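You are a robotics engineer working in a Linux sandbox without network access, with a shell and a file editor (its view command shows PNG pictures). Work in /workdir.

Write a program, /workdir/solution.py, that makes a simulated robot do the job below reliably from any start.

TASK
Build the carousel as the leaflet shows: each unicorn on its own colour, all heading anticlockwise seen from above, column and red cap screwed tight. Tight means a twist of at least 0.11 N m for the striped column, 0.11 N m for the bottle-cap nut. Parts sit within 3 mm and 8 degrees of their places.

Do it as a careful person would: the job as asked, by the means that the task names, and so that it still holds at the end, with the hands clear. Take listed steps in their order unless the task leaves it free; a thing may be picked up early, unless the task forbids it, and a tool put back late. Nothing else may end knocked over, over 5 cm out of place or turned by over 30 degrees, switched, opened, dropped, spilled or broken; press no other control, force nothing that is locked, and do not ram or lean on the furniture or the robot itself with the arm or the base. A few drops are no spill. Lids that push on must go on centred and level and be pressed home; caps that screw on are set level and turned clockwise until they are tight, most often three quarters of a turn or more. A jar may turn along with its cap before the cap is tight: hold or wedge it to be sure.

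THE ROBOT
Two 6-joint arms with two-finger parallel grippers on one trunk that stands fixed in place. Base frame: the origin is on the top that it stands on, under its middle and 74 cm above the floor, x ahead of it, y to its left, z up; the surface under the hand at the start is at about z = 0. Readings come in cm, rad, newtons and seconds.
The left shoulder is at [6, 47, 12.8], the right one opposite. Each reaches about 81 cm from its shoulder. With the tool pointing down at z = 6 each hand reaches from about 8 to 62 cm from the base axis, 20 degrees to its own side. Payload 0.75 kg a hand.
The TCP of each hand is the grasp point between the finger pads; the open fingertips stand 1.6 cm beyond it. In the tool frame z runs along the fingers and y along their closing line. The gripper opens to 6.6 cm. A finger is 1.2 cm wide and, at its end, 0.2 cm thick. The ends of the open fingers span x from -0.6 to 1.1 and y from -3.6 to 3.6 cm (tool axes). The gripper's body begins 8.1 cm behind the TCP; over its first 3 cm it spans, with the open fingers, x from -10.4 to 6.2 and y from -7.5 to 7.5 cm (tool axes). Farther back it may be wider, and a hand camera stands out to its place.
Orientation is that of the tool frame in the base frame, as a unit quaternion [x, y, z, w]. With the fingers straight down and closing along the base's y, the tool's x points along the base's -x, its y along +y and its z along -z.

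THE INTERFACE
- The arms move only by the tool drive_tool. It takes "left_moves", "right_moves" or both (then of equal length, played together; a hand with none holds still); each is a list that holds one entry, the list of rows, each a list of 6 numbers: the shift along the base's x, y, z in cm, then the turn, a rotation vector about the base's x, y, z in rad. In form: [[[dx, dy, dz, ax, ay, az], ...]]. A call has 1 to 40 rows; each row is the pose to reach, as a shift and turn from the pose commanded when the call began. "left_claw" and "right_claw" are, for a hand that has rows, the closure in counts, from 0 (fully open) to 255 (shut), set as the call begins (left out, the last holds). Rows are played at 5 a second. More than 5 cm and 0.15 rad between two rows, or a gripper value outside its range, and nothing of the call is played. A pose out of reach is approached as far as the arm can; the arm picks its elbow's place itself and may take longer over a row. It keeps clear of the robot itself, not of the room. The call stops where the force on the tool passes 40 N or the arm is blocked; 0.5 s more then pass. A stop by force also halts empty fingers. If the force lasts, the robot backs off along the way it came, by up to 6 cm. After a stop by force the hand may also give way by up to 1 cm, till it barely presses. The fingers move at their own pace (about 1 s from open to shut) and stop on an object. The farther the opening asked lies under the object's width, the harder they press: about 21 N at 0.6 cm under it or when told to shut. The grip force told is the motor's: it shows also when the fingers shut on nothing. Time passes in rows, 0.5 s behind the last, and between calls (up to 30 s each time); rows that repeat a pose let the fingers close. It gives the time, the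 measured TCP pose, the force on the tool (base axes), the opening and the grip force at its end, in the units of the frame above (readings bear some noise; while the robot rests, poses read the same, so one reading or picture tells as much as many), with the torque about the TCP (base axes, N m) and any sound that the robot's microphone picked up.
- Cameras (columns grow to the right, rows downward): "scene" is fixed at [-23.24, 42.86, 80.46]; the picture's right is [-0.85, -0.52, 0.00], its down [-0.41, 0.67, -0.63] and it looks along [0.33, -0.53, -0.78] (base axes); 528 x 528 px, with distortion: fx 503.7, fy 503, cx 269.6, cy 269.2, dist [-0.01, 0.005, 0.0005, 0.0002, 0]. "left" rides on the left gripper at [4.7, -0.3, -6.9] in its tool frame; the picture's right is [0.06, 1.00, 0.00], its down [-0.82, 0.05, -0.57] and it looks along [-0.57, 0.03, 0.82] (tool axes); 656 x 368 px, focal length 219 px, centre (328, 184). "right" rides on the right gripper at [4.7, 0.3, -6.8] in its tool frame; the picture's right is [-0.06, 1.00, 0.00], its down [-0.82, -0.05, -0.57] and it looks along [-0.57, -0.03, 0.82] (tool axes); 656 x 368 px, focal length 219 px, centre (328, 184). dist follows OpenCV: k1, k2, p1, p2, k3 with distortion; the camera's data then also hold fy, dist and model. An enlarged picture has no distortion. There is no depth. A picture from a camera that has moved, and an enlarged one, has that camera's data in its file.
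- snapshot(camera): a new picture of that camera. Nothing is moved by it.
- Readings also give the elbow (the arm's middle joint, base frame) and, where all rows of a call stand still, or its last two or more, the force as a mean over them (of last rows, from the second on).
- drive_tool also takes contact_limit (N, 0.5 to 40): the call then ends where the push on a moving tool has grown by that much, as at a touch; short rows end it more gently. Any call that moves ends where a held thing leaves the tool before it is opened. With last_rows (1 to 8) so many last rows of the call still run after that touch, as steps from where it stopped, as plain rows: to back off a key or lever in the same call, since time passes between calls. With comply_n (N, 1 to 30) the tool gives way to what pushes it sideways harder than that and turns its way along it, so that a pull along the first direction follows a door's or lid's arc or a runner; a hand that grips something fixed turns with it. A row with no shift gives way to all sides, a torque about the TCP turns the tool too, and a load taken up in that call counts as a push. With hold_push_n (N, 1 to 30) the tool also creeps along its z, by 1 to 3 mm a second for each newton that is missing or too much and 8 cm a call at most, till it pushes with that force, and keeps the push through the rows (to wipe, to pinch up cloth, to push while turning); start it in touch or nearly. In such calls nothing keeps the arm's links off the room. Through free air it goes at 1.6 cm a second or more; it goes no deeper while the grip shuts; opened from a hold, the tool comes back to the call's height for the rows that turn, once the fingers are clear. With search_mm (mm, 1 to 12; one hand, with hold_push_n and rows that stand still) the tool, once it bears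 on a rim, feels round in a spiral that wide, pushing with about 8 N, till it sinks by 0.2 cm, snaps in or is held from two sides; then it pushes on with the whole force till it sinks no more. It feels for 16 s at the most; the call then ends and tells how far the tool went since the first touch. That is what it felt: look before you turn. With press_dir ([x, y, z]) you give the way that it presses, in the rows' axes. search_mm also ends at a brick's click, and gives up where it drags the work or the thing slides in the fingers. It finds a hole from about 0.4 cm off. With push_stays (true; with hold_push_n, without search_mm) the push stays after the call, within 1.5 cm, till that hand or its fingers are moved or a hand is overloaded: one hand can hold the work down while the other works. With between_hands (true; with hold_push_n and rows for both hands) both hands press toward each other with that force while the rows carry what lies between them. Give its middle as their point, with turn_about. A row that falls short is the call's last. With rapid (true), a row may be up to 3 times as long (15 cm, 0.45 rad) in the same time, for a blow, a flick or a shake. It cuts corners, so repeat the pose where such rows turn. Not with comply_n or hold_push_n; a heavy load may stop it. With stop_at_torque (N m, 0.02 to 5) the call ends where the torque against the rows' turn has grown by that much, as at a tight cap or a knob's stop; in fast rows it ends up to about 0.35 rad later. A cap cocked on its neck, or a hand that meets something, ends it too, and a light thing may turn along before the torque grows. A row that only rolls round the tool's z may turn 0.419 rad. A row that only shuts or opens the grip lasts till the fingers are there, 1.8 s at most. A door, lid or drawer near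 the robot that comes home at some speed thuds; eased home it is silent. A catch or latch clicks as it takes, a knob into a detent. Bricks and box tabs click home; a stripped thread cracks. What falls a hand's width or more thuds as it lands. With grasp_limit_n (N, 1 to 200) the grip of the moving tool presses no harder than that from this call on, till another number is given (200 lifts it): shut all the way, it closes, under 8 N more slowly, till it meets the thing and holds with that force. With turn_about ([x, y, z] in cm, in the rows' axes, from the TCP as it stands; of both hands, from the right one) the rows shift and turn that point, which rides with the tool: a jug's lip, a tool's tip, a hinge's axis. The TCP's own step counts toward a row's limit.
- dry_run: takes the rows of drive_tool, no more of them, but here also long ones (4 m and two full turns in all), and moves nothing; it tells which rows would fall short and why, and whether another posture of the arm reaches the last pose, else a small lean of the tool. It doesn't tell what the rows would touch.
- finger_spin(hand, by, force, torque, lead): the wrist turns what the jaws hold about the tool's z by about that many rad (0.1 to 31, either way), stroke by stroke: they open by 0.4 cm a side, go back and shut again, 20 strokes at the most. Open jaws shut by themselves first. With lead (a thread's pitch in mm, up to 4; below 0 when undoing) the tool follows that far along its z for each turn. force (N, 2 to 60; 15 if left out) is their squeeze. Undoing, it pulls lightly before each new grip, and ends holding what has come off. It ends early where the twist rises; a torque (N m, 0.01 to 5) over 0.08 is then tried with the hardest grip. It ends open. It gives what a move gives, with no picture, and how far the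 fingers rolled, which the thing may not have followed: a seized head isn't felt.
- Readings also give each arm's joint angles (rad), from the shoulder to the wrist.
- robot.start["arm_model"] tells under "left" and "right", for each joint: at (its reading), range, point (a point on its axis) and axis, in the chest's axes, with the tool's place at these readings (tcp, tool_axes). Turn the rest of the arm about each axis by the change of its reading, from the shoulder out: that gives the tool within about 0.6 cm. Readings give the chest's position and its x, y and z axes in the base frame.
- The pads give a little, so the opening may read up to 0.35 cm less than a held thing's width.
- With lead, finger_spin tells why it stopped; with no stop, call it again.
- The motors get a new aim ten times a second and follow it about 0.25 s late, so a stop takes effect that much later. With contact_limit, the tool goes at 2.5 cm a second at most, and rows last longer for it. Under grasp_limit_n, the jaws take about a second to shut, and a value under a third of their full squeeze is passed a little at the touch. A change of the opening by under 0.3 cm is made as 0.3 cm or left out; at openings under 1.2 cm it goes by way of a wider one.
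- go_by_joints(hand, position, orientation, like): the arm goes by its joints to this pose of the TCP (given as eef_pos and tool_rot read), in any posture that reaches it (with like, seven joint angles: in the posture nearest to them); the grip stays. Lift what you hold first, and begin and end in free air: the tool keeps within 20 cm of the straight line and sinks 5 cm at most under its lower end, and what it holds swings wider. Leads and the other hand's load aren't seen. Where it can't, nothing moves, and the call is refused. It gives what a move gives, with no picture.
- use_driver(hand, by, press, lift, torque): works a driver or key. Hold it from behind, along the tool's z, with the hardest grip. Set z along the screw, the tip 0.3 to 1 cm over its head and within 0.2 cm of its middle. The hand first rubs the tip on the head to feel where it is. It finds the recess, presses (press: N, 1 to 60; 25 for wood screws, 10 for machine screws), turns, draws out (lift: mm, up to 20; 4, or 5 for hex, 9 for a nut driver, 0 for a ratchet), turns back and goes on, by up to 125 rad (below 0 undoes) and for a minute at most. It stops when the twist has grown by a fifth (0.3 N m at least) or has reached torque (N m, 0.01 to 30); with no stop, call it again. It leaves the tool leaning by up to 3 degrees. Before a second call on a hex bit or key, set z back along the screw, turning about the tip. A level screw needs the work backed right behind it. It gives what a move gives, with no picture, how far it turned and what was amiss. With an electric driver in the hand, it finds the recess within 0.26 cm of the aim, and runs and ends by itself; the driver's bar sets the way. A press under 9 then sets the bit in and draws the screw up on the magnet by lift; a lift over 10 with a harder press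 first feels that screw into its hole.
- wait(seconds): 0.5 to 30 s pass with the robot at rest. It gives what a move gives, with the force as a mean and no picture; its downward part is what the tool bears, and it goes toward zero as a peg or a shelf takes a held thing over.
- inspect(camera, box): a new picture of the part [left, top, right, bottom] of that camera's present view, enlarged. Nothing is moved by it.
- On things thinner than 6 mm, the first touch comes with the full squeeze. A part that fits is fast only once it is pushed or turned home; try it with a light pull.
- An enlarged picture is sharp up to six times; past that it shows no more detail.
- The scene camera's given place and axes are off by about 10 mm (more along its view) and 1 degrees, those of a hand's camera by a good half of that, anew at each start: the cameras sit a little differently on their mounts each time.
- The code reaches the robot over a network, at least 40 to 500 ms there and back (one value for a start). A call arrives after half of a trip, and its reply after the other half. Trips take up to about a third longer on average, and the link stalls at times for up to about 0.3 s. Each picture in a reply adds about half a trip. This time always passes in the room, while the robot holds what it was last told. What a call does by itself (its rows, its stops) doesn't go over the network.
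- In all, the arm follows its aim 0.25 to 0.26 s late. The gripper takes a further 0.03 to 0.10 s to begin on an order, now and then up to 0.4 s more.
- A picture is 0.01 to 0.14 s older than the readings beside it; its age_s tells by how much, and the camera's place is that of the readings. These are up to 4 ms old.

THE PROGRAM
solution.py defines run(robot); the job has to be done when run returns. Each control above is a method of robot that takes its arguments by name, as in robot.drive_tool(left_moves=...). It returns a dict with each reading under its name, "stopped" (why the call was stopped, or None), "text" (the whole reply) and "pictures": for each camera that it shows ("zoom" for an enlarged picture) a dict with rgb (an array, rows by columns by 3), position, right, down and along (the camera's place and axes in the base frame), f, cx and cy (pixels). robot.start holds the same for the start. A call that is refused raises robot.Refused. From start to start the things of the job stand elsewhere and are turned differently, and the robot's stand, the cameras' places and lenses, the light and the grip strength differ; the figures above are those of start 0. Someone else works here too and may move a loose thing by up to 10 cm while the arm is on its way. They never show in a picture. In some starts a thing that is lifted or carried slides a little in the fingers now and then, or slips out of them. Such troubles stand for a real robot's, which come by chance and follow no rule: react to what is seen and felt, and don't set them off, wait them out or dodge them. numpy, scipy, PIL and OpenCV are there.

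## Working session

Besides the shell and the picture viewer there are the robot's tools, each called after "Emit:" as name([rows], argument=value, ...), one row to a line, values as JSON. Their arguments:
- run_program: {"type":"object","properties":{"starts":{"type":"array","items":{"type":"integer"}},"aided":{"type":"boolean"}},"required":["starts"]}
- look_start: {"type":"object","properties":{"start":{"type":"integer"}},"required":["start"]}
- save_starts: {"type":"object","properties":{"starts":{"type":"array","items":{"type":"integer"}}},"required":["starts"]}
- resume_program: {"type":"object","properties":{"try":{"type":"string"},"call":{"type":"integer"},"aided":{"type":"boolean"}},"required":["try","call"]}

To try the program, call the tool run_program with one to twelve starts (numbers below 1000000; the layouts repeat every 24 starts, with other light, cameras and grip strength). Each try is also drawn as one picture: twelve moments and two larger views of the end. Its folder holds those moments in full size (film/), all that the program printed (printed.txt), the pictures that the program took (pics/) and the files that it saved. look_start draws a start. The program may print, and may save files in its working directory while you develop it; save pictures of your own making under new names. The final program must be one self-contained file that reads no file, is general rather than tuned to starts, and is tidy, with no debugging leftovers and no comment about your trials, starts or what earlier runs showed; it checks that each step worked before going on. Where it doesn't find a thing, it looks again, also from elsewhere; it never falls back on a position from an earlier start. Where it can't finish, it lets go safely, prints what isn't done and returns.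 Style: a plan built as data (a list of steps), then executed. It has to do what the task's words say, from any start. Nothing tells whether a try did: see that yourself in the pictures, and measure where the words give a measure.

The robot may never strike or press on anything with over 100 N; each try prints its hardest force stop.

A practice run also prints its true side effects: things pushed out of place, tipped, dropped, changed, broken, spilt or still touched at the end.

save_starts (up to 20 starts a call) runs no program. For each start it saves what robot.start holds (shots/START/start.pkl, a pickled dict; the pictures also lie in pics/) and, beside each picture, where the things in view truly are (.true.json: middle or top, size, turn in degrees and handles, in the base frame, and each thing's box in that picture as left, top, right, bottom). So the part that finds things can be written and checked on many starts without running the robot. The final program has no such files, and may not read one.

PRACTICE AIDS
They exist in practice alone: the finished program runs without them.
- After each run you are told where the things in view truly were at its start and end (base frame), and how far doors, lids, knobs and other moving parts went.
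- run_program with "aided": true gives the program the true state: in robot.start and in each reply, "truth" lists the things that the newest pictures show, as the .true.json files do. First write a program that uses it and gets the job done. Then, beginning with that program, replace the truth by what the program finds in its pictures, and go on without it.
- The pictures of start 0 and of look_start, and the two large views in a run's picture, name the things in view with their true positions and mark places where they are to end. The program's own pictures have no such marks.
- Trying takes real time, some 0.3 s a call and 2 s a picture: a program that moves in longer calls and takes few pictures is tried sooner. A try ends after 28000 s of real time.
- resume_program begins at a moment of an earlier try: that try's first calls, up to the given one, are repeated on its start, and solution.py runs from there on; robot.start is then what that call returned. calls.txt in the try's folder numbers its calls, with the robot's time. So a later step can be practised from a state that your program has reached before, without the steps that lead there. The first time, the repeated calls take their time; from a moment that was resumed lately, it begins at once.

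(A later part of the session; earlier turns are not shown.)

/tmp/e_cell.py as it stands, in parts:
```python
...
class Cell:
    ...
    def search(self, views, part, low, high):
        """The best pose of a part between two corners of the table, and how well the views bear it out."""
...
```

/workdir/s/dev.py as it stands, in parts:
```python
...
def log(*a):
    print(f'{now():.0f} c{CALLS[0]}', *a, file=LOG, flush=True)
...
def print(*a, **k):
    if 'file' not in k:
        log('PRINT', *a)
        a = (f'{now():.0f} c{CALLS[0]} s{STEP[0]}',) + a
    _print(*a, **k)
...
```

Emit:
run_program(starts=[142,144,145,146,147,148,149,150,151,152,153,154])

```text
start 142: the program ran to its end; ended at 1038 s after 518 calls; force stops 0; side effects: none; picture: runs/077_start142/film.png
truly, at the start (base frame, cm): carousel base middle [19.5, -3.7, 3.8], turned -116.0 degrees; wooden spacer middle [21.5, 23.0, 1.3], turned 87.0 degrees; carousel deck middle [2.9, -26.4, 1.6], turned -67.0 degrees; pink carousel unicorn middle [9.7, 26.3, 4.2], turned -85.0 degrees; yellow carousel unicorn middle [3.7, 25.8, 4.2], turned -85.0 degrees; green carousel unicorn middle [15.7, 26.8, 4.2], turned -85.0 degrees; blue carousel unicorn middle [10.4, 17.4, 4.2], turned -85.0 degrees; purple carousel unicorn middle [16.4, 17.8, 4.2], turned -85.0 degrees; striped canopy middle [20.4, -25.5, 3.0], turned 93.0 degrees; striped column middle [24.4, 18.5, 6.8], turned 95.0 degrees; bottle-cap nut middle [19.1, 27.8, 1.3], turned 91.0 degrees; carousel leaflet middle [44.9, -10.4, 13.3], turned -97.0 degrees; rider board middle [14.6, 22.2, 1.1], turned -85.0 degrees; canopy board middle [11.7, -25.9, 0.3], turned -87.0 degrees
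truly, at the end (base frame, cm): carousel base middle [19.3, -2.9, 3.8], turned -109.0 degrees; carousel deck middle [19.3, -2.8, 5.4], turned 27.0 degrees; pink carousel unicorn middle [21.6, -7.6, 8.3], turned 27.0 degrees; yellow carousel unicorn middle [24.8, -1.9, 8.3], turned 102.0 degrees; green carousel unicorn middle [20.2, 3.0, 8.3], turned 171.0 degrees; blue carousel unicorn middle [14.0, -0.1, 8.3], turned -117.0 degrees; purple carousel unicorn middle [15.3, -7.1, 8.3], turned -45.0 degrees; striped canopy middle [19.3, -2.8, 15.6], turned 139.0 degrees; striped column middle [19.3, -2.9, 12.7], turned 102.0 degrees; bottle-cap nut middle [19.3, -2.9, 18.7], turned -79.0 degrees; rider board middle [14.5, 23.0, 1.1], turned -86.0 degrees; canopy board middle [11.7, -26.0, 0.3], turned -87.0 degrees; carousel leaflet middle [44.9, -10.4, 13.3], turned -97.0 degrees
1038 c518 s16 The carousel is built.
1038 c518 s16 wall 1635 peak MB 169

start 144: the program ran to its end; ended at 1145 s after 490 calls; force stops 0; side effects: none; picture: runs/077_start144/film.png
truly, at the start (base frame, cm): carousel base middle [17.3, -3.3, 3.8], turned 42.0 degrees; wooden spacer middle [-1.3, 25.5, 1.2], turned 87.0 degrees; carousel deck middle [4.5, -29.4, 1.6], turned 94.0 degrees; pink carousel unicorn middle [8.5, 24.2, 4.2], turned -95.0 degrees; yellow carousel unicorn middle [2.5, 24.7, 4.2], turned -95.0 degrees; green carousel unicorn middle [14.5, 23.7, 4.2], turned -95.0 degrees; blue carousel unicorn middle [7.8, 15.2, 4.2], turned -95.0 degrees; purple carousel unicorn middle [13.7, 14.8, 4.2], turned -95.0 degrees; striped canopy middle [21.7, -31.0, 3.0], turned -88.0 degrees; striped column middle [21.8, 14.1, 6.8], turned 85.0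 degrees; bottle-cap nut middle [21.6, 26.8, 1.3], turned 143.0 degrees; carousel leaflet middle [46.6, -3.6, 13.3], turned -101.0 degrees; canopy board middle [12.0, -25.9, 0.3], turned -91.0 degrees; rider board middle [12.7, 19.4, 1.1], turned -95.0 degrees
truly, at the end (base frame, cm): carousel base middle [17.3, -3.3, 3.8], turned 41.0 degrees; carousel deck middle [17.3, -3.2, 5.4], turned 31.0 degrees; pink carousel unicorn middle [20.0, -7.8, 8.3], turned 31.0 degrees; yellow carousel unicorn middle [22.7, -2.0, 8.3], turned 103.0 degrees; green carousel unicorn middle [17.8, 2.3, 8.3], turned 173.0 degrees; striped canopy middle [17.3, -3.3, 15.6], turned -84.0 degrees; striped column middle [17.3, -3.3, 12.7], turned 70.0 degrees; bottle-cap nut middle [17.3, -3.3, 18.7], turned -120.0 degrees; canopy board middle [12.0, -25.9, 0.3], turned -91.0 degrees; rider board middle [12.7, 19.6, 1.1], turned -94.0 degrees; carousel leaflet middle [46.6, -3.6, 13.3], turned -101.0 degrees
1144 c490 s16 The carousel is built.
1144 c490 s16 wall 1729 peak MB 169

start 145: the program ran to its end; ended at 1190 s after 583 calls; force stops 0; side effects: none; picture: runs/077_start145/film.png
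truly, at the start (base frame, cm): carousel base middle [16.7, 3.3, 3.8], turned -73.0 degrees; wooden spacer middle [-2.0, 27.8, 1.3], turned -107.0 degrees; carousel deck middle [2.0, -22.7, 1.6], turned -170.0 degrees; pink carousel unicorn middle [7.2, 28.4, 4.2], turned -92.0 degrees; yellow carousel unicorn middle [1.2, 28.6, 4.2], turned -92.0 degrees; green carousel unicorn middle [13.2, 28.3, 4.2], turned -92.0 degrees; blue carousel unicorn middle [6.9, 19.4, 4.2], turned -92.0 degrees; purple carousel unicorn middle [12.9, 19.3, 4.2], turned -92.0 degrees; striped canopy middle [22.5, -19.4, 3.0], turned 90.0 degrees; striped column middle [21.0, 19.0, 6.8], turned 88.0 degrees; bottle-cap nut middle [19.6, 38.1, 0.7], turned 113.0 degrees; coin chute middle [33.0, -64.5, 4.6], turned 180.0 degrees; canopy board middle [13.7, -19.4, 0.3], turned -90.0 degrees; sorter base middle [31.5, -86.0, 5.1], turned -90.0 degrees; coin sorter leaflet middle [58.4, -86.0, 13.3], turned -90.0 degrees
truly, at the end (base frame, cm): carousel base middle [16.4, 3.7, 3.8], turned -75.0 degrees; carousel deck middle [16.4, 3.8, 5.4], turned 109.0 degrees; pink carousel unicorn middle [21.7, 5.6, 8.3], turned 109.0 degrees; blue carousel unicorn middle [13.2, -0.9, 8.3], turned -35.0 degrees; purple carousel unicorn middle [19.9, -0.8, 8.3], turned 37.0 degrees; striped canopy middle [16.4, 3.8, 15.6], turned 125.0 degrees; striped column middle [16.4, 3.7, 12.7], turned 86.0 degrees; bottle-cap nut middle [16.4, 3.7, 18.7], turned 2.0 degrees; rider board middle [11.6, 24.4, 1.1], turned -92.0 degrees; canopy board middle [13.7, -19.4, 0.3], turned -90.0 degrees; carousel leaflet middle [44.9, 3.5, 13.3], turned -81.0 degrees
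258 c101 s3 Trouble: the deck is not where it was.
1190 c583 s16 The carousel is built.
1190 c583 s16 wall 1765 peak MB 171

start 146: the program ran to its end; ended at 998 s after 530 calls; force stops 0; side effects: uc cap on the floor; picture: runs/077_start146/film.png
truly, at the start (base frame, cm): carousel base middle [19.3, 0.0, 3.8], turned -85.0 degrees; wooden spacer middle [-1.8, 22.2, 1.1], turned -110.0 degrees; carousel deck middle [3.9, -25.3, 1.6], turned -70.0 degrees; pink carousel unicorn middle [8.5, 25.7, 4.2], turned -90.0 degrees; yellow carousel unicorn middle [2.5, 25.7, 4.2], turned -90.0 degrees; green carousel unicorn middle [14.5, 25.6, 4.2], turned -90.0 degrees; blue carousel unicorn middle [8.5, 16.7, 4.2], turned -90.0 degrees; purple carousel unicorn middle [14.5, 16.6, 4.2], turned -90.0 degrees; striped canopy middle [22.8, -35.4, 2.9], turned 1.0 degrees; striped column middle [22.6, 16.6, 6.8], turned 90.0 degrees; bottle-cap nut middle [8.3, 33.7, 0.7], turned 132.0 degrees; carousel leaflet middle [43.2, 4.4, 13.3], turned -96.0 degrees; rider board middle [13.1, 21.2, 1.1], turned -90.0 degrees; canopy board middle [12.7, -25.3, 0.3], turned -90.0 degrees
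truly, at the end (base frame, cm): carousel base middle [19.3, 0.1, 3.8], turned -85.0 degrees; carousel deck middle [19.2, 0.0, 5.4], turned -134.0 degrees; yellow carousel unicorn middle [14.3, -2.5, 8.3], turned -63.0 degrees; green carousel unicorn middle [20.2, -5.4, 8.3], turned 10.0 degrees; blue carousel unicorn middle [24.8, -0.7, 8.3], turned 82.0 degrees; striped canopy middle [19.3, 0.0, 15.6], turned 16.0 degrees; striped column middle [19.3, 0.1, 12.7], turned 96.0 degrees; canopy board middle [12.7, -25.3, 0.3], turned -90.0 degrees; rider board middle [13.1, 21.8, 1.1], turned -91.0 degrees; carousel leaflet middle [43.2, 4.4, 13.3], turned -96.0 degrees
842 c428 s13 Trouble: no hand can get at the cap.
921 c488 s13 Trouble: the cap does not sit in its place.
944 c501 s13 Trouble: the cap is not where it was.
968 c514 s13 Trouble: the cap is not where it was.
993 c527 s13 Trouble: the cap is not where it was.
998 c530 s14 Not done: cap on the stud; cap screwed tight; hands clear
998 c530 s14 wall 1367 peak MB 169

start 147: the program ran to its end; ended at 1100 s after 492 calls; force stops 0; side effects: none; picture: runs/077_start147/film.png
truly, at the start (base frame, cm): carousel base middle [15.6, -1.5, 3.8], turned 178.0 degrees; wooden spacer middle [2.9, 18.3, 1.3], turned -169.0 degrees; carousel deck middle [5.3, -20.1, 1.6], turned 93.0 degrees; pink carousel unicorn middle [7.9, 24.0, 4.2], turned -90.0 degrees; yellow carousel unicorn middle [1.9, 24.0, 4.2], turned -90.0 degrees; green carousel unicorn middle [13.9, 24.0, 4.2], turned -90.0 degrees; blue carousel unicorn middle [7.9, 15.0, 4.2], turned -90.0 degrees; purple carousel unicorn middle [13.9, 15.0, 4.2], turned -90.0 degrees; striped canopy middle [22.0, -18.9,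 3.0], turned 92.0 degrees; striped column middle [22.0, 15.0, 6.8], turned 90.0 degrees; bottle-cap nut middle [23.5, 33.0, 0.7], turned -133.0 degrees; carousel leaflet middle [46.7, -2.3, 13.3], turned -102.0 degrees; rider board middle [12.5, 19.5, 1.1], turned -90.0 degrees; canopy board middle [13.7, -23.9, 0.3], turned -86.0 degrees
truly, at the end (base frame, cm): carousel base middle [15.6, -1.1, 3.8], turned -179.0 degrees; carousel deck middle [15.6, -1.1, 5.4], turned 77.0 degrees; pink carousel unicorn middle [21.3, -2.4, 8.3], turned 77.0 degrees; yellow carousel unicorn middle [18.5, 3.6, 8.3], turned 149.0 degrees; green carousel unicorn middle [11.8, 3.3, 8.3], turned -139.0 degrees; purple carousel unicorn middle [16.1, -6.7, 8.3], turned 5.0 degrees; striped canopy middle [15.5, -1.1, 15.6], turned 148.0 degrees; striped column middle [15.6, -1.1, 12.7], turned 93.0 degrees; bottle-cap nut middle [15.6, -1.1, 18.7], turned -159.0 degrees; canopy board middle [13.7, -23.9, 0.3], turned -86.0 degrees; rider board middle [12.5, 19.4, 1.1], turned -90.0 degrees; carousel leaflet middle [46.7, -2.3, 13.3], turned -102.0 degrees
1099 c492 s16 The carousel is built.
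1099 c492 s16 wall 1824 peak MB 170

start 148: the program ran to its end; ended at 1222 s after 565 calls; force stops 0; side effects: none; picture: runs/077_start148/film.png
truly, at the start (base frame, cm): carousel base middle [20.1, -2.1, 3.8], turned -14.0 degrees; wooden spacer middle [-1.2, 17.8, 1.3], turned 104.0 degrees; carousel deck middle [5.7, -22.0, 1.6], turned 7.0 degrees; pink carousel unicorn middle [7.4, 24.4, 4.2], turned -94.0 degrees; yellow carousel unicorn middle [1.4, 24.8, 4.2], turned -94.0 degrees; green carousel unicorn middle [13.4, 24.0, 4.2], turned -94.0 degrees; blue carousel unicorn middle [6.9, 15.4, 4.2], turned -94.0 degrees; purple carousel unicorn middle [12.8, 15.0, 4.2], turned -94.0 degrees; striped canopy middle [23.5, -25.8, 3.0], turned 90.0 degrees; striped column middle [20.9, 14.5, 6.8], turned 86.0 degrees; bottle-cap nut middle [10.6, 32.6, 0.7], turned 14.0 degrees; carousel leaflet middle [44.1, -7.5, 13.3], turned -87.0 degrees; canopy board middle [14.7, -25.8, 0.3], turned -90.0 degrees; rider board middle [11.7, 19.6, 1.1], turned -94.0 degrees
truly, at the end (base frame, cm): carousel base middle [19.7, -1.3, 3.8], turned -14.0 degrees; carousel deck middle [19.7, -1.4, 5.4], turned -64.0 degrees; pink carousel unicorn middle [14.4, -3.8, 8.3], turned -64.0 degrees; yellow carousel unicorn middle [20.4, -6.6, 8.3], turned 8.0 degrees; green carousel unicorn middle [24.9, -2.2, 8.3], turned 80.0 degrees; purple carousel unicorn middle [15.6, 3.0, 8.3], turned -136.0 degrees; striped canopy middle [19.7, -1.3, 15.6], turned 93.0 degrees; striped column middle [19.7, -1.3, 12.7], turned 70.0 degrees; bottle-cap nut middle [19.7, -1.3, 18.7], turned -63.0 degrees; canopy board middle [14.7, -25.8, 0.3], turned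 -90.0 degrees; rider board middle [11.7, 19.8, 1.1], turned -94.0 degrees; carousel leaflet middle [44.1, -7.5, 13.3], turned -87.0 degrees
1022 c462 s13 Trouble: the left hand does not get to its place.
1222 c565 s16 The carousel is built.
1222 c565 s16 wall 1866 peak MB 190

start 149: the program ran to its end; ended at 1064 s after 502 calls; force stops 0; side effects: none; picture: runs/077_start149/film.png
truly, at the start (base frame, cm): carousel base middle [20.3, -2.3, 3.8], turned -42.0 degrees; wooden spacer middle [17.1, 22.8, 1.3], turned -81.0 degrees; carousel deck middle [4.9, -23.8, 1.6], turned 95.0 degrees; pink carousel unicorn middle [7.9, 24.0, 4.2], turned -90.0 degrees; yellow carousel unicorn middle [1.9, 24.0, 4.2], turned -90.0 degrees; green carousel unicorn middle [13.9, 24.0, 4.2], turned -90.0 degrees; blue carousel unicorn middle [7.9, 15.0, 4.2], turned -90.0 degrees; purple carousel unicorn middle [13.9, 15.0, 4.2], turned -90.0 degrees; striped canopy middle [22.2, -27.0, 3.0], turned 89.0 degrees; striped column middle [22.0, 15.0, 6.8], turned 90.0 degrees; bottle-cap nut middle [19.3, 27.7, 1.3], turned 122.0 degrees; carousel leaflet middle [45.5, -6.5, 13.3], turned -96.0 degrees; rider board middle [12.5, 19.5, 1.1], turned -90.0 degrees; canopy board middle [13.4, -26.9, 0.3], turned -91.0 degrees
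truly, at the end (base frame, cm): carousel base middle [20.2, -2.1, 3.8], turned -42.0 degrees; carousel deck middle [20.3, -2.0, 5.4], turned 33.0 degrees; pink carousel unicorn middle [23.4, -7.0, 8.3], turned 33.0 degrees; yellow carousel unicorn middle [25.4, -0.7, 8.3], turned 105.0 degrees; green carousel unicorn middle [20.5, 3.5, 8.3], turned 177.0 degrees; purple carousel unicorn middle [16.5, -6.6, 8.3], turned -39.0 degrees; striped canopy middle [20.1, -2.2, 15.6], turned 74.0 degrees; striped column middle [20.2, -2.1, 12.7], turned 91.0 degrees; bottle-cap nut middle [20.2, -2.1, 18.7], turned -85.0 degrees; canopy board middle [13.4, -26.9, 0.3], turned -91.0 degrees; rider board middle [12.4, 19.9, 1.1], turned -90.0 degrees; carousel leaflet middle [45.5, -6.5, 13.3], turned -96.0 degrees
1064 c502 s16 The carousel is built.
1064 c502 s16 wall 1619 peak MB 170

start 150: the program ran to its end; ended at 1118 s after 496 calls; force stops 0; side effects: none; picture: runs/077_start150/film.png
truly, at the start (base frame, cm): carousel base middle [19.0, -2.5, 3.8], turned 27.0 degrees; wooden spacer middle [19.1, 20.7, 1.3], turned 77.0 degrees; carousel deck middle [3.0, -27.2, 1.6], turned -63.0 degrees; pink carousel unicorn middle [8.0, 25.4, 4.2], turned -91.0 degrees; yellow carousel unicorn middle [2.0, 25.5, 4.2], turned -91.0 degrees; green carousel unicorn middle [14.0, 25.4, 4.2], turned -91.0 degrees; blue carousel unicorn middle [7.9, 16.4, 4.2], turned -91.0 degrees; purple carousel unicorn middle [13.9, 16.4, 4.2], turned -91.0 degrees; striped canopy middle [20.5, -24.9, 3.0], turned 97.0 degrees; striped column middle [22.0, 16.2, 6.8], turned 89.0 degrees; bottle-cap nut middle [16.6, 33.9, 0.7], turned 158.0 degrees; carousel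 leaflet middle [43.9, -3.4, 13.3], turned -94.0 degrees; rider board middle [12.6, 20.9, 1.1], turned -91.0 degrees; canopy board middle [11.7, -26.0, 0.3], turned -83.0 degrees
truly, at the end (base frame, cm): carousel base middle [19.0, -2.4, 3.8], turned 27.0 degrees; carousel deck middle [19.1, -2.4, 5.4], turned 32.0 degrees; pink carousel unicorn middle [22.0, -7.2, 8.3], turned 32.0 degrees; yellow carousel unicorn middle [24.4, -1.1, 8.3], turned 104.0 degrees; green carousel unicorn middle [19.4, 2.9, 8.3], turned 176.0 degrees; blue carousel unicorn middle [13.8, -0.3, 8.3], turned -112.0 degrees; purple carousel unicorn middle [15.5, -6.5, 8.3], turned -40.0 degrees; striped canopy middle [19.0, -2.4, 15.6], turned 137.0 degrees; striped column middle [19.0, -2.4, 12.7], turned 89.0 degrees; bottle-cap nut middle [19.0, -2.4, 18.7], turned 172.0 degrees; canopy board middle [11.7, -26.0, 0.3], turned -83.0 degrees; rider board middle [12.6, 21.5, 1.1], turned -91.0 degrees; carousel leaflet middle [43.9, -3.4, 13.3], turned -94.0 degrees
1118 c496 s16 The carousel is built.
1118 c496 s16 wall 1762 peak MB 171

start 151: the program ran to its end; ended at 1152 s after 541 calls; force stops 0; side effects: none; picture: runs/077_start151/film.png
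truly, at the start (base frame, cm): carousel base middle [17.4, 0.5, 3.8], turned -73.0 degrees; wooden spacer middle [-0.6, 30.2, 1.2], turned -173.0 degrees; carousel deck middle [2.6, -29.7, 1.5], turned 34.0 degrees; pink carousel unicorn middle [9.3, 28.1, 4.2], turned -88.0 degrees; yellow carousel unicorn middle [3.4, 27.9, 4.2], turned -88.0 degrees; green carousel unicorn middle [15.3, 28.4, 4.2], turned -88.0 degrees; blue carousel unicorn middle [9.7, 19.1, 4.2], turned -88.0 degrees; purple carousel unicorn middle [15.7, 19.4, 4.2], turned -88.0 degrees; striped canopy middle [22.3, -20.5, 3.0], turned 90.0 degrees; striped column middle [23.8, 19.7, 6.8], turned 92.0 degrees; bottle-cap nut middle [22.1, 38.7, 0.7], turned 76.0 degrees; carousel leaflet middle [45.3, 3.4, 13.3], turned -78.0 degrees; rider board middle [14.1, 23.8, 1.1], turned -88.0 degrees; canopy board middle [13.5, -20.5, 0.3], turned -90.0 degrees
truly, at the end (base frame, cm): carousel base middle [17.1, 0.4, 3.8], turned -74.0 degrees; carousel deck middle [17.2, 0.4, 5.4], turned 29.0 degrees; pink carousel unicorn middle [19.8, -4.3, 8.3], turned 29.0 degrees; yellow carousel unicorn middle [22.4, 1.4, 8.3], turned 101.0 degrees; green carousel unicorn middle [17.8, 5.7, 8.3], turned 173.0 degrees; blue carousel unicorn middle [12.1, 2.7, 8.3], turned -116.0 degrees; purple carousel unicorn middle [13.5, -3.9, 8.3], turned -43.0 degrees; striped canopy middle [17.1, 0.4, 15.6], turned 128.0 degrees; striped column middle [17.1, 0.4, 12.7], turned 90.0 degrees; bottle-cap nut middle [17.1, 0.4, 18.7], turned 115.0 degrees; rider board middle [14.0, 24.5, 1.1], turned -88.0 degrees; canopy board middle [13.5, -20.5, 0.3], turned -90.0 degrees; carousel leaflet middle [45.3, 3.4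, 13.3], turned -78.0 degrees
1152 c541 s16 The carousel is built.
1152 c541 s16 wall 1787 peak MB 169

start 152: the program ran to its end; ended at 1179 s after 514 calls; force stops 0; side effects: none; picture: runs/077_start152/film.png
truly, at the start (base frame, cm): carousel base middle [17.2, -5.9, 3.8], turned -168.0 degrees; wooden spacer middle [0.3, 12.9, 1.3], turned 92.0 degrees; carousel deck middle [0.9, -29.8, 1.6], turned 51.0 degrees; pink carousel unicorn middle [9.3, 23.7, 4.2], turned -89.0 degrees; yellow carousel unicorn middle [3.3, 23.6, 4.2], turned -89.0 degrees; green carousel unicorn middle [15.3, 23.8, 4.2], turned -89.0 degrees; blue carousel unicorn middle [9.4, 14.7, 4.2], turned -89.0 degrees; purple carousel unicorn middle [15.4, 14.8, 4.2], turned -89.0 degrees; striped canopy middle [25.4, -35.1, 2.8], turned -23.0 degrees; striped column middle [23.5, 14.9, 6.8], turned 91.0 degrees; bottle-cap nut middle [23.6, 28.2, 1.3], turned 48.0 degrees; carousel leaflet middle [43.1, 2.2, 13.3], turned -87.0 degrees; rider board middle [14.0, 19.3, 1.1], turned -89.0 degrees; canopy board middle [13.5, -25.5, 0.3], turned -90.0 degrees
truly, at the end (base frame, cm): carousel base middle [16.7, -5.7, 3.8], turned -170.0 degrees; carousel deck middle [16.6, -5.6, 5.4], turned 180.0 degrees; yellow carousel unicorn middle [11.4, -3.9, 8.3], turned -108.0 degrees; green carousel unicorn middle [13.4, -10.2, 8.3], turned -36.0 degrees; blue carousel unicorn middle [19.9, -10.1, 8.3], turned 36.0 degrees; purple carousel unicorn middle [22.2, -3.8, 8.3], turned 108.0 degrees; striped canopy middle [16.7, -5.6, 15.6], turned 42.0 degrees; striped column middle [16.7, -5.7, 12.7], turned 105.0 degrees; bottle-cap nut middle [16.7, -5.7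, 18.7], turned 120.0 degrees; canopy board middle [13.5, -25.5, 0.3], turned -90.0 degrees; rider board middle [13.7, 19.9, 1.1], turned -89.0 degrees; carousel leaflet middle [43.1, 2.2, 13.3], turned -87.0 degrees
1179 c514 s16 The carousel is built.
1179 c514 s16 wall 1871 peak MB 169

start 153: the program ran to its end; ended at 1089 s after 507 calls; force stops 0; side effects: none; picture: runs/077_start153/film.png
truly, at the start (base frame, cm): carousel base middle [19.6, -3.3, 3.8], turned 141.0 degrees; wooden spacer middle [0.8, 18.1, 1.3], turned 0.0 degrees; carousel deck middle [1.9, -27.8, 1.6], turned -17.0 degrees; pink carousel unicorn middle [9.5, 23.5, 4.2], turned -91.0 degrees; yellow carousel unicorn middle [3.5, 23.6, 4.2], turned -91.0 degrees; green carousel unicorn middle [15.5, 23.4, 4.2], turned -91.0 degrees; blue carousel unicorn middle [9.3, 14.5, 4.2], turned -91.0 degrees; purple carousel unicorn middle [15.3, 14.4, 4.2], turned -91.0 degrees; striped canopy middle [21.5, -29.4, 3.0], turned 83.0 degrees; striped column middle [23.4, 14.2, 6.8], turned 89.0 degrees; bottle-cap nut middle [16.4, 29.4, 0.7], turned 91.0 degrees; carousel leaflet middle [46.5, 2.8, 13.3], turned -103.0 degrees; rider board middle [14.0, 18.9, 1.1], turned -91.0 degrees; canopy board middle [12.7, -28.4, 0.3], turned -97.0 degrees
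truly, at the end (base frame, cm): carousel base middle [19.4, -2.9, 3.8], turned 141.0 degrees; carousel deck middle [19.6, -3.0, 5.4], turned 22.0 degrees; pink carousel unicorn middle [21.6, -8.2, 8.3], turned 22.0 degrees; yellow carousel unicorn middle [25.1, -2.6, 8.3], turned 94.0 degrees; green carousel unicorn middle [20.9, 2.7, 8.3], turned 166.0 degrees; blue carousel unicorn middle [14.7, 0.0, 8.3], turned -121.0 degrees; purple carousel unicorn middle [15.2, -6.6, 8.3], turned -50.0 degrees; striped canopy middle [19.4, -2.9, 15.6], turned 74.0 degrees; striped column middle [19.4, -2.9, 12.7], turned 79.0 degrees; bottle-cap nut middle [19.4, -2.9, 18.7], turned 145.0 degrees; canopy board middle [12.7, -28.4, 0.3], turned -97.0 degrees; rider board middle [14.0, 19.3, 1.1], turned -91.0 degrees; carousel leaflet middle [46.5, 2.8, 13.3], turned -103.0 degrees
1089 c507 s16 The carousel is built.
1089 c507 s16 wall 1724 peak MB 170

start 154: the program ran to its end; ended at 1176 s after 525 calls; force stops 0; side effects: none; picture: runs/077_start154/film.png
truly, at the start (base frame, cm): carousel base middle [21.3, -2.6, 3.8], turned -180.0 degrees; wooden spacer middle [20.7, 15.2, 1.1], turned -144.0 degrees; carousel deck middle [2.7, -30.0, 1.5], turned -84.0 degrees; pink carousel unicorn middle [7.9, 29.0, 4.2], turned -90.0 degrees; yellow carousel unicorn middle [1.9, 29.0, 4.2], turned -90.0 degrees; green carousel unicorn middle [13.9, 29.0, 4.2], turned -90.0 degrees; blue carousel unicorn middle [7.9, 20.0, 4.2], turned -90.0 degrees; purple carousel unicorn middle [13.9, 20.0, 4.2], turned -90.0 degrees; striped canopy middle [22.3, -20.5, 3.0], turned 90.0 degrees; striped column middle [22.0, 20.0, 6.8], turned 90.0 degrees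; bottle-cap nut middle [19.6, 37.0, 0.7], turned 4.0 degrees; carousel leaflet middle [43.6, 12.8, 13.3], turned -89.0 degrees; canopy board middle [13.5, -20.5, 0.3], turned -90.0 degrees; rider board middle [12.5, 24.5, 1.1], turned -90.0 degrees
truly, at the end (base frame, cm): carousel base middle [21.3, -2.3, 3.8], turned 180.0 degrees; carousel deck middle [21.4, -2.4, 5.4], turned -136.0 degrees; pink carousel unicorn middle [17.7, 1.5, 8.3], turned -136.0 degrees; yellow carousel unicorn middle [16.2, -4.9, 8.3], turned -64.0 degrees; green carousel unicorn middle [22.2, -8.1, 8.3], turned 8.0 degrees; blue carousel unicorn middle [27.2, -3.4, 8.3], turned 80.0 degrees; purple carousel unicorn middle [24.1, 2.5, 8.3], turned 152.0 degrees; striped canopy middle [21.3, -2.4, 15.6], turned 127.0 degrees; striped column middle [21.3, -2.3, 12.7], turned 75.0 degrees; bottle-cap nut middle [21.3, -2.3, 18.7], turned -58.0 degrees; rider board middle [12.4, 25.0, 1.1], turned -90.0 degrees; canopy board middle [13.5, -20.5, 0.3], turned -90.0 degrees; carousel leaflet middle [43.6, 12.8, 13.3], turned -89.0 degrees
1175 c525 s16 The carousel is built.
1175 c525 s16 wall 1817 peak MB 170
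```

```bash
cd /workdir/runs; awk '/== cap on/{f=1} f' 077_start146/log.txt | grep -vE "relax" | cut -c1-230 | head -75; grep -n "search cap" 077_start146/log.txt | head -5 | cut -c1-200
```

```text
842 c399 == cap on the stud
842 c400 clears_itself NO [8.4, 33.5, 1.6] [0.36, 0.4, -0.85]
842 c401 clears_itself NO [8.5, 33.5, 1.6] [0.29, 0.45, -0.84]
842 c402 clears_itself NO [8.5, 33.4, 1.6] [0.22, 0.49, -0.84]
842 c403 clears_itself NO [8.6, 33.6, 1.7] [0.23, 0.36, -0.9]
842 c404 clears_itself NO [8.5, 33.6, 1.7] [0.28, 0.32, -0.9]
842 c405 clears_itself NO [8.6, 33.4, 1.6] [0.14, 0.52, -0.84]
842 c406 clears_itself NO [8.4, 33.5, 1.6] [0.41, 0.34, -0.85]
842 c407 clears_itself NO [8.6, 33.4, 1.6] [0.06, 0.54, -0.84]
842 c408 clears_itself NO [9.1, 33.7, 1.6] [-0.65, -0.0, -0.76]
842 c409 clears_itself NO [8.6, 33.6, 1.7] [0.17, 0.4, -0.9]
842 c410 clears_itself NO [8.9, 33.8, 1.6] [-0.55, -0.02, -0.84]
842 c411 clears_itself NO [9.0, 33.7, 1.6] [-0.63, 0.08, -0.77]
842 c412 clears_itself NO [8.7, 33.4, 1.6] [-0.03, 0.55, -0.83]
842 c413 clears_itself NO [9.0, 33.6, 1.6] [-0.61, 0.16, -0.78]
842 c414 clears_itself NO [8.7, 33.4, 1.6] [-0.11, 0.55, -0.83]
842 c415 clears_itself NO [9.0, 33.6, 1.6] [-0.58, 0.24, -0.78]
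842 c416 clears_itself NO [8.9, 33.7, 1.6] [-0.54, 0.05, -0.84]
842 c417 clears_itself NO [8.6, 33.5, 1.7] [0.1, 0.42, -0.9]
842 c418 clears_itself NO [8.7, 33.5, 1.7] [-0.03, 0.45, -0.89]
842 c419 clears_itself NO [8.9, 33.7, 1.6] [-0.52, 0.12, -0.85]
842 c420 clears_itself NO [8.7, 33.5, 1.7] [0.04, 0.44, -0.9]
842 c421 clears_itself NO [9.1, 33.8, 1.6] [-0.64, -0.09, -0.76]
842 c422 clears_itself NO [8.7, 33.5, 1.7] [-0.1, 0.45, -0.89]
842 c423 clears_itself NO [8.4, 33.6, 1.6] [0.46, 0.27, -0.84]
842 c424 clears_itself NO [8.9, 33.8, 1.6] [-0.55, -0.09, -0.83]
842 c425 clears_itself NO [8.9, 33.7, 1.6] [-0.49, 0.18, -0.85]
842 c426 clears_itself NO [8.9, 33.6, 1.6] [-0.45, 0.24, -0.86]
842 c427 clears_itself NO [8.5, 33.6, 1.7] [0.33, 0.27, -0.9]
842 c428 clears_itself NO [9.0, 33.8, 1.6] [-0.63, -0.17, -0.75]
842 c428 choose -9.0 None None
842 c428 set_aside False
842 c428 clears_itself NO [8.4, 33.5, 1.6] [0.36, 0.4, -0.85]
842 c428 clears_itself NO [8.5, 33.5, 1.6] [0.29, 0.45, -0.84]
842 c428 clears_itself NO [8.5, 33.4, 1.6] [0.22, 0.49, -0.84]
842 c428 clears_itself NO [8.6, 33.6, 1.7] [0.23, 0.36, -0.9]
842 c428 clears_itself NO [8.5, 33.6, 1.7] [0.28, 0.32, -0.9]
842 c428 clears_itself NO [8.6, 33.4, 1.6] [0.14, 0.52, -0.84]
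842 c428 clears_itself NO [8.4, 33.5, 1.6] [0.41, 0.34, -0.85]
842 c428 clears_itself NO [8.6, 33.4, 1.6] [0.06, 0.54, -0.84]
842 c428 clears_itself NO [9.1, 33.7, 1.6] [-0.65, -0.0, -0.76]
842 c428 clears_itself NO [8.6, 33.6, 1.7] [0.17, 0.4, -0.9]
842 c428 clears_itself NO [8.9, 33.8, 1.6] [-0.55, -0.02, -0.84]
842 c428 clears_itself NO [9.0, 33.7, 1.6] [-0.63, 0.08, -0.77]
842 c428 clears_itself NO [8.7, 33.4, 1.6] [-0.03, 0.55, -0.83]
842 c428 clears_itself NO [9.0, 33.6, 1.6] [-0.61, 0.16, -0.78]
842 c428 clears_itself NO [8.7, 33.4, 1.6] [-0.11, 0.55, -0.83]
842 c428 clears_itself NO [9.0, 33.6, 1.6] [-0.58, 0.24, -0.78]
842 c428 clears_itself NO [8.9, 33.7, 1.6] [-0.54, 0.05, -0.84]
842 c428 clears_itself NO [8.6, 33.5, 1.7] [0.1, 0.42, -0.9]
842 c428 clears_itself NO [8.7, 33.5, 1.7] [-0.03, 0.45, -0.89]
842 c428 clears_itself NO [8.9, 33.7, 1.6] [-0.52, 0.12, -0.85]
842 c428 clears_itself NO [8.7, 33.5, 1.7] [0.04, 0.44, -0.9]
842 c428 clears_itself NO [9.1, 33.8, 1.6] [-0.64, -0.09, -0.76]
842 c428 clears_itself NO [8.7, 33.5, 1.7] [-0.1, 0.45, -0.89]
842 c428 clears_itself NO [8.4, 33.6, 1.6] [0.46, 0.27, -0.84]
842 c428 clears_itself NO [8.9, 33.8, 1.6] [-0.55, -0.09, -0.83]
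842 c428 clears_itself NO [8.9, 33.7, 1.6] [-0.49, 0.18, -0.85]
842 c428 clears_itself NO [8.9, 33.6, 1.6] [-0.45, 0.24, -0.86]
842 c428 clears_itself NO [8.5, 33.6, 1.7] [0.33, 0.27, -0.9]
842 c428 clears_itself NO [9.0, 33.8, 1.6] [-0.63, -0.17, -0.75]
842 c428 choose -9.0 None None
842 c428 PRINT Trouble: no hand can get at the cap.
842 c428 == recover
852 c433 search canopy 1 [0.78, 0.77] [19.68, 0.08, 13.26] yaw 0.0 tilt [0.0, 0.4] 
856 c435 search cap 1 [0.0, 0.0] None 
860 c437 search cap 2 [0.76, 0.66] [8.25, 33.76, 0.4] yaw 0.0 tilt [0.0, -1.0] 
860 c438 clears_itself NO [8.5, 33.7, 2.4] [-0.49, 0.12, -0.86]
860 c439 clears_itself NO [8.1, 33.6, 2.4] [0.33, 0.39, -0.86]
860 c440 clears_itself NO [8.6, 33.7, 2.3] [-0.6, 0.06, -0.8]
860 c441 clears_itself NO [8.6, 33.7, 2.3] [-0.59, 0.14, -0.8]
860 c442 clears_itself NO [8.0, 33.5, 2.3] [0.46, 0.4, -0.79]
860 c443 clears_itself NO [8.0, 33.5, 2.3] [0.4, 0.46, -0.79]
860 c444 clears_itself NO [8.5, 33.6, 2.4] [-0.47, 0.19, -0.86]
860 c445 clears_itself NO [8.6, 33.6, 2.3] [-0.57, 0.22, -0.79]
31:153 c70 search cap 4 [0.86, 0.83] [8.58, 33.66, -0.31] yaw 0.0 tilt [3.3, 3.4] 
361:856 c435 search cap 1 [0.0, 0.0] None 
362:860 c437 search cap 2 [0.76, 0.66] [8.25, 33.76, 0.4] yaw 0.0 tilt [0.0, -1.0] 
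413:931 c495 search cap 1 [0.0, 0.0] None 
414:934 c497 search cap 2 [0.0, 0.0] None 
```

View /workdir/runs/077_start146/film.png

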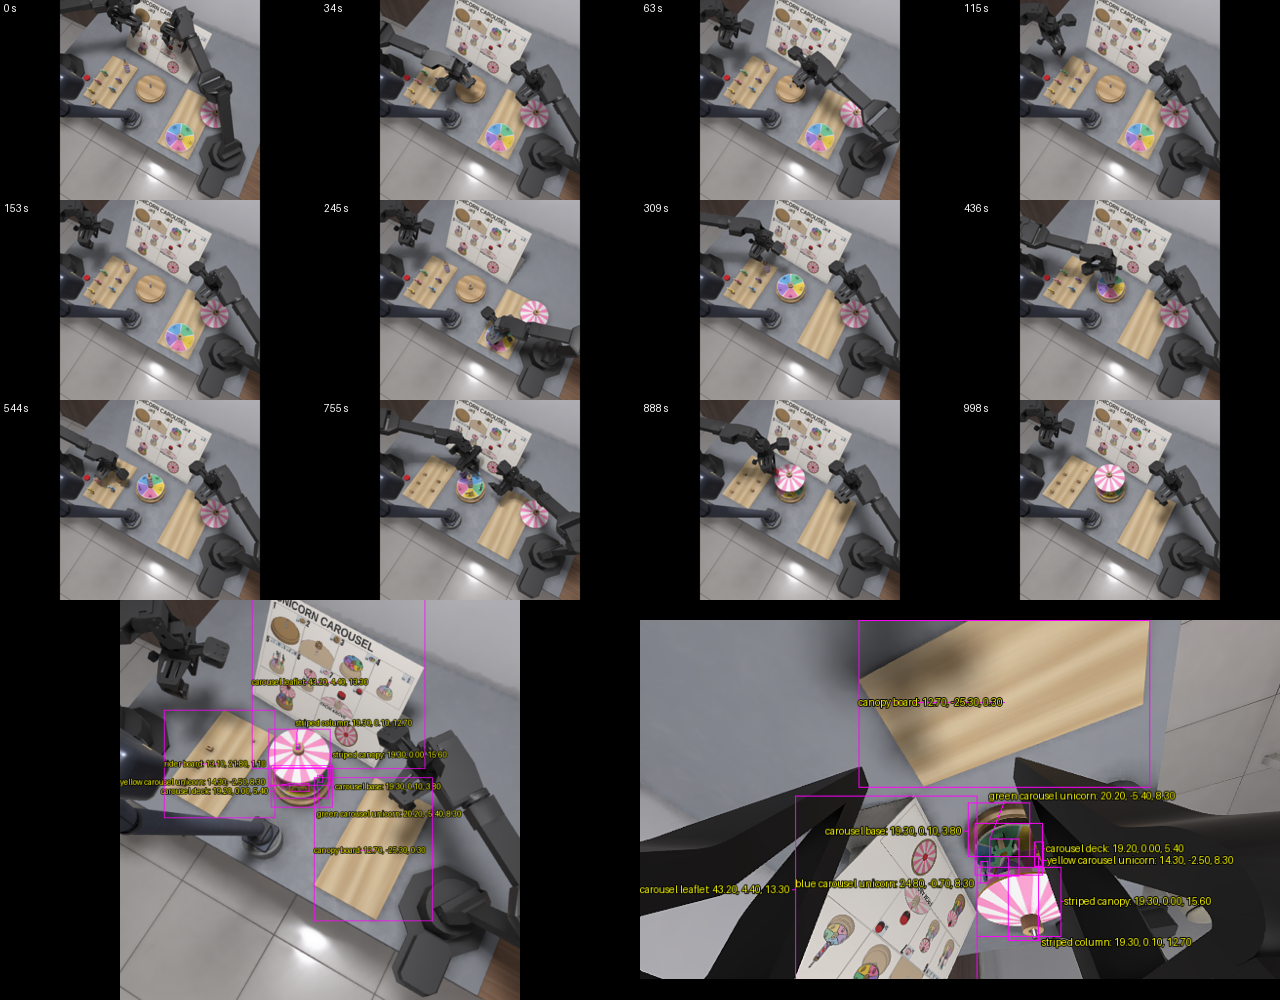

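```bash
cd /workdir/runs; awk '/== cap on/{f=1} f' 077_start146/log.txt | grep -vE "relax|clears_itself" | cut -c1-200 | sed -n 8,45p; ls ../w/*.py | tr '\n' ' ' | sed 's#../w/##g'
```

```text
856 c435 search cap 1 [0.0, 0.0] None 
860 c437 search cap 2 [0.76, 0.66] [8.25, 33.76, 0.4] yaw 0.0 tilt [0.0, -1.0] 
860 c458 choose 1.1 left cap
867 c460 refit cap 1x[#99 sh 0.98 sup 72 d [0.32, -0.48, -0.23] [-2.0, 0.2, 0.0]]
874 c464 settle n2 [0.08, -0.09, -0.04] [-0.3, -0.2, 0.1]
874 c465 refit cap 1x[#100 sh 0.96 sup 70 d [0.03, -0.01, -0.08] [0.3, -0.0, -0.0]]
876 c466 settle n1 [-0.01, -0.01, -0.01] [-0.2, 0.2, -0.1]
878 c467 take left cap grip [0.84, -0.0, 1.77] [-0.6, 0.0, -0.8] F [0.3, 2.2, -0.6] M [-0.26, 0.04, 0.0] open 2.91
881 c469 check_load 1x[#101 sh 0.98 sup 45 d [0.0, -0.0, 0.09] [0.1, -0.8, -0.1]] part [8.57, 33.46, 5.0] yaw 0.1 tilt [0.0, -0.3] 
891 c472 check_load 1x[#102 sh 0.97 sup 45 d [-0.03, 0.0, 0.04] [0.0, -0.0, -0.0]] part [19.56, 0.21, 20.88] yaw -165.3 tilt [-0.1, 0.7] 
893 c473 settle n1 [-0.05, 0.11, 0.05] [0.2, 0.2, 0.1]
896 c474 watch [13.7, -7.8, 24.4] [0.44, 0.42, -0.79]
896 c475 register True 1x[#103 sh 0.67 sup 102 d [-0.01, -0.01, -0.02] [0.0, 0.0, -0.0]]
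896 c476 register True 1x[#104 sh 0.73 sup 163 d [0.12, -0.25, -0.0] [0.1, -0.1, 0.0]]
896 c476 measure 1x[#103,104 sh 0.87 sup 71 d [-0.09, 0.02, 0.16] [-0.7, -1.3, 0.5]] off [-0.02, -0.03, 1.8] [-0.6, -1.9, -74.9]
901 c478 settle n2 [0.02, -0.11, 0.03] [-0.1, -0.1, -0.2]
901 c478 line_up 
905 c480 press_to True to -0.37 at 0.61 F [-0.1, -1.5, 6.3] M [-0.26, -0.16, 0.07] open 2.88
905 c480 gets_home True off [-0.01, -0.29, 0.61] [-1.0, -1.3, -75.0]
905 c480 insert [-0.01, -0.29, 0.61] [-1.0, -1.3, -75.0] F [-0.1, -1.5, 6.3] M [-0.26, -0.16, 0.07] open 2.88
907 c481 STOPPED left ['put_on', 'release', 'let_go', 'set_opening', 'command'] None F [-2.0, 7.9, -5.5] M [-0.31, -0.06, 0.08] open 4.59 ['heard: thud, thud']
908 c482 STOPPED left ['put_on', 'release', 'rise', 'play', 'command'] None F [-0.8, 4.3, -6.8] M [-0.35, -0.07, 0.05] open 4.59 ['heard: thud']
915 c484 watch [20.8, -9.1, 23.9] [0.01, 0.56, -0.83]
915 c485 register True 1x[#105 sh 0.88 sup 159 d [-0.03, -0.2, 0.03] [0.5, -0.3, 0.0]]
915 c485 fit_seated 0.00 [0.0, -0.0, 0.0] [0.0, 0.0, -0.0]
921 c487 watch [17.8, 8.4, 23.9] [0.15, -0.55, -0.82]
921 c488 register True 5x[#106 sh 0.84 sup 151 d [0.01, 0.16, -0.02] [-0.5, 0.3, -0.0]]
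921 c488 fit_seated 0.00 [-0.0, 0.0, 0.0] [-0.0, 0.0, -0.0]
921 c488 check_seat FAILED the cap does not sit in its place 4x[#106 sh 0.00 sup 0 d [0.0, 0.0, 0.0] [0.0, -0.0, -0.0]]
921 c488 PRINT Trouble: the cap does not sit in its place.
921 c488 == recover
928 c493 search canopy 1 [0.79, 0.77] [19.62, 0.03, 13.29] yaw -0.0 tilt [0.0, 0.4] 
931 c495 search cap 1 [0.0, 0.0] None 
934 c497 search cap 2 [0.0, 0.0] None 
939 c499 search cap 3 [0.0, 0.0] None 
939 c499 search cap 3 [0.0, 0.0] None 
939 c499 choose 1.8 left cap
944 c501 refit FAILED the cap is not where it was 17x[#111 sh 0.03 sup 2 d [0.01, -0.12, 0.02] [0.3, 0.3, -0.0]]
b1.py b2.py b3.py b4.py bundle.py c1.py c2.py c3.py c4.py cal.py e58.py ev.py f1.py f2.py fake.py g1.py g2.py g3.py g4.py id.py k1.py lay.py lb.py ld.py lib0.py mkset.py mock.py mock_more.py mont.py prof.py rf.py shapes.py st.py stats.py strips.py strokes.py t.py t1.py t10.py t11.py t12.py t13.py t14.py t15.py t16.py t17.py t18.py t19.py t2.py t20.py t21.py t22.py t23.py t24.py t25.py t3.py t30.py t31.py t32.py t33.py t34.py t35.py t36.py t37.py t4.py t5.py t6.py t7.py t8.py t9.py tr.py v.py vis.py vv.py x_cap.py x_e1.py x_e2.py x_e3.py x_e4.py x_e5.py x_e6.py x_e7.py x_e8.py x_lean.py x_lib.py x_run.py x_step.py x_undo.py x_until.py x_wring.py z.py 
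```

```bash
cd /workdir/w; cat > t38.py <<'E'
import glob,sys,re,numpy as np
part=sys.argv[1]
rows=[]
for pre in sys.argv[2:]:
  for r in sorted(glob.glob(f'/workdir/runs/{pre}_*')):
    L=open(r+'/log.txt').read().split('\n'); cur=False; take=''; n=0
    for l in L:
        if '== ' in l and 'recover' not in l: cur=f'== {part} on' in l
        if not cur: continue
        m=re.search(r'take (\w+) \w+ grip (\[.*?\]) (\[.*?\])',l)
        if m: take=f'{m[1][0]} p{np.degrees(np.arccos(-eval(m[3])[2])):.0f}'
        m=re.search(r'press_to (\w+) to (\S+) at (\S+) F (\[.*?\])',l)
        if m and m[1]=='False': take+=f' X{m[3]}'
        m=re.search(r'insert (\[.*?\]) (\[.*?\]) F (\[.*?\])',l)
        if m: rows.append((eval(m[1])[2],f'{r.split("/")[-1].replace("start","")} {take} h{eval(m[1])[2]:.2f} off{np.hypot(*eval(m[1])[:2]):.2f} Fz{eval(m[3])[2]:.0f}'))
rows.sort(key=lambda x:-x[0])
print('\n'.join(x[1] for x in rows[:14])); print(len(rows),np.percentile([x[0] for x in rows],[0,10,50,90]).round(2)); print([x[1] for x in rows[14:] if 'X' in x[1]])
E
for p in cap column spacer; do echo $p; python t38.py $p 053 054 055 057 058 062 063 064 065 077; done; cat mont.py | head -30
```

```text
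cap
077_146 l p37 h0.61 off0.29 Fz6
077_147 l p30 h0.55 off0.24 Fz12
058_115 l p0 h0.49 off0.08 Fz6
058_117 l p0 h0.47 off0.13 Fz8
077_153 l p0 h0.46 off0.05 Fz15
058_114 l p0 h0.45 off0.04 Fz10
062_126 l p0 h0.45 off0.09 Fz-3
064_128 l p14 h0.45 off0.07 Fz-2
064_131 l p0 h0.45 off0.03 Fz-2
065_138 l p0 h0.45 off0.13 Fz7
065_141 l p0 h0.45 off0.04 Fz2
053_56 l p14 h0.44 off0.11 Fz4
055_87 l p0 h0.44 off0.12 Fz12
055_93 l p0 h0.44 off0.07 Fz8
94 [0.01 0.34 0.4  0.45]
['057_106 l p14 X0.65 h0.39 off0.03 Fz-6', '077_152 l p14 X0.75 h0.35 off0.06 Fz-6', '063_134 l p14 X0.95 h0.34 off0.06 Fz6']
column
055_94 l p0 h0.63 off0.11 Fz11
058_117 l p0 h0.62 off0.09 Fz-1
062_123 l p0 h0.62 off0.05 Fz-1
077_154 l p0 h0.62 off0.17 Fz11
055_89 l p0 X1.08 h0.61 off0.06 Fz-8
055_91 l p0 X1.18 h0.61 off0.04 Fz5
057_104 l p0 h0.61 off0.04 Fz-11
057_106 l p0 h0.61 off0.02 Fz6
058_109 l p0 h0.61 off0.06 Fz12
058_118 l p0 h0.61 off0.18 Fz-7
063_132 l p0 X0.92 h0.61 off0.12 Fz7
063_133 l p0 h0.61 off0.13 Fz-5
063_135 l p0 h0.61 off0.11 Fz8
064_131 l p0 h0.61 off0.11 Fz9
96 [0.52 0.54 0.58 0.61]
['063_137 l p0 X1.14 h0.60 off0.03 Fz-2', '053_55 l p0 X1.14 h0.59 off0.06 Fz-1', '058_107 l p0 X1.14 h0.58 off0.03 Fz-6', '063_131 l p0 X1.16 h0.57 off0.05 Fz7', '053_50 l p0 X1.04 h0.56 off0.06 Fz1', '053_58 l p0 X1.16 h0.56 off0.04 Fz-6', '062_122 l p0 X1.10 h0.55 off0.18 Fz-4', '065_141 l p0 X1.13 h0.53 off0.06 Fz1', '077_151 l p0 X1.22 h0.52 off0.05 Fz4']
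spacer
064_141 l p0 X0.42 h0.42 off0.13 Fz-1
053_56 l p0 X0.41 h0.41 off0.04 Fz-0
077_148 l p0 X0.39 h0.39 off0.10 Fz-2
063_128 l p0 X0.38 h0.38 off0.06 Fz-3
064_128 l p0 X0.37 h0.37 off0.06 Fz-2
077_152 l p0 X0.35 h0.35 off0.27 Fz3
062_128 l p0 X0.33 h0.33 off0.06 Fz-4
053_52 l p0 X0.32 h0.32 off0.04 Fz1
057_101 l p0 X0.32 h0.32 off0.07 Fz-3
055_86 l p0 X0.31 h0.31 off0.09 Fz0
053_58 l p0 h0.30 off0.07 Fz-4
055_89 l p0 h0.25 off0.02 Fz1
058_112 l p0 h0.22 off0.10 Fz-1
062_129 l p0 h0.22 off0.07 Fz-2
97 [-0.08 -0.04  0.01  0.3 ]
[]
import sys
from PIL import Image, ImageDraw
def mont(files,out,cols=3,scale=1.0):
    ims=[Image.open(f).convert('RGB') for f in files]
    ims=[a.resize((int(a.width*scale),int(a.height*scale)),Image.LANCZOS) if scale!=1 else a for a in ims]
    W=max(a.width for a in ims);H=max(a.height for a in ims)
    rows=(len(ims)+cols-1)//cols
    im=Image.new('RGB',(W*cols,H*rows))
    for i,a in enumerate(ims):
        ImageDraw.Draw(a).text((5,5),files[i].split('/')[-1],fill=(255,0,0))
        im.paste(a,(W*(i%cols),H*(i//cols)))
    im.save(out)
if __name__=='__main__':
    mont(sys.argv[4:],sys.argv[1],int(sys.argv[2]),float(sys.argv[3]))
```

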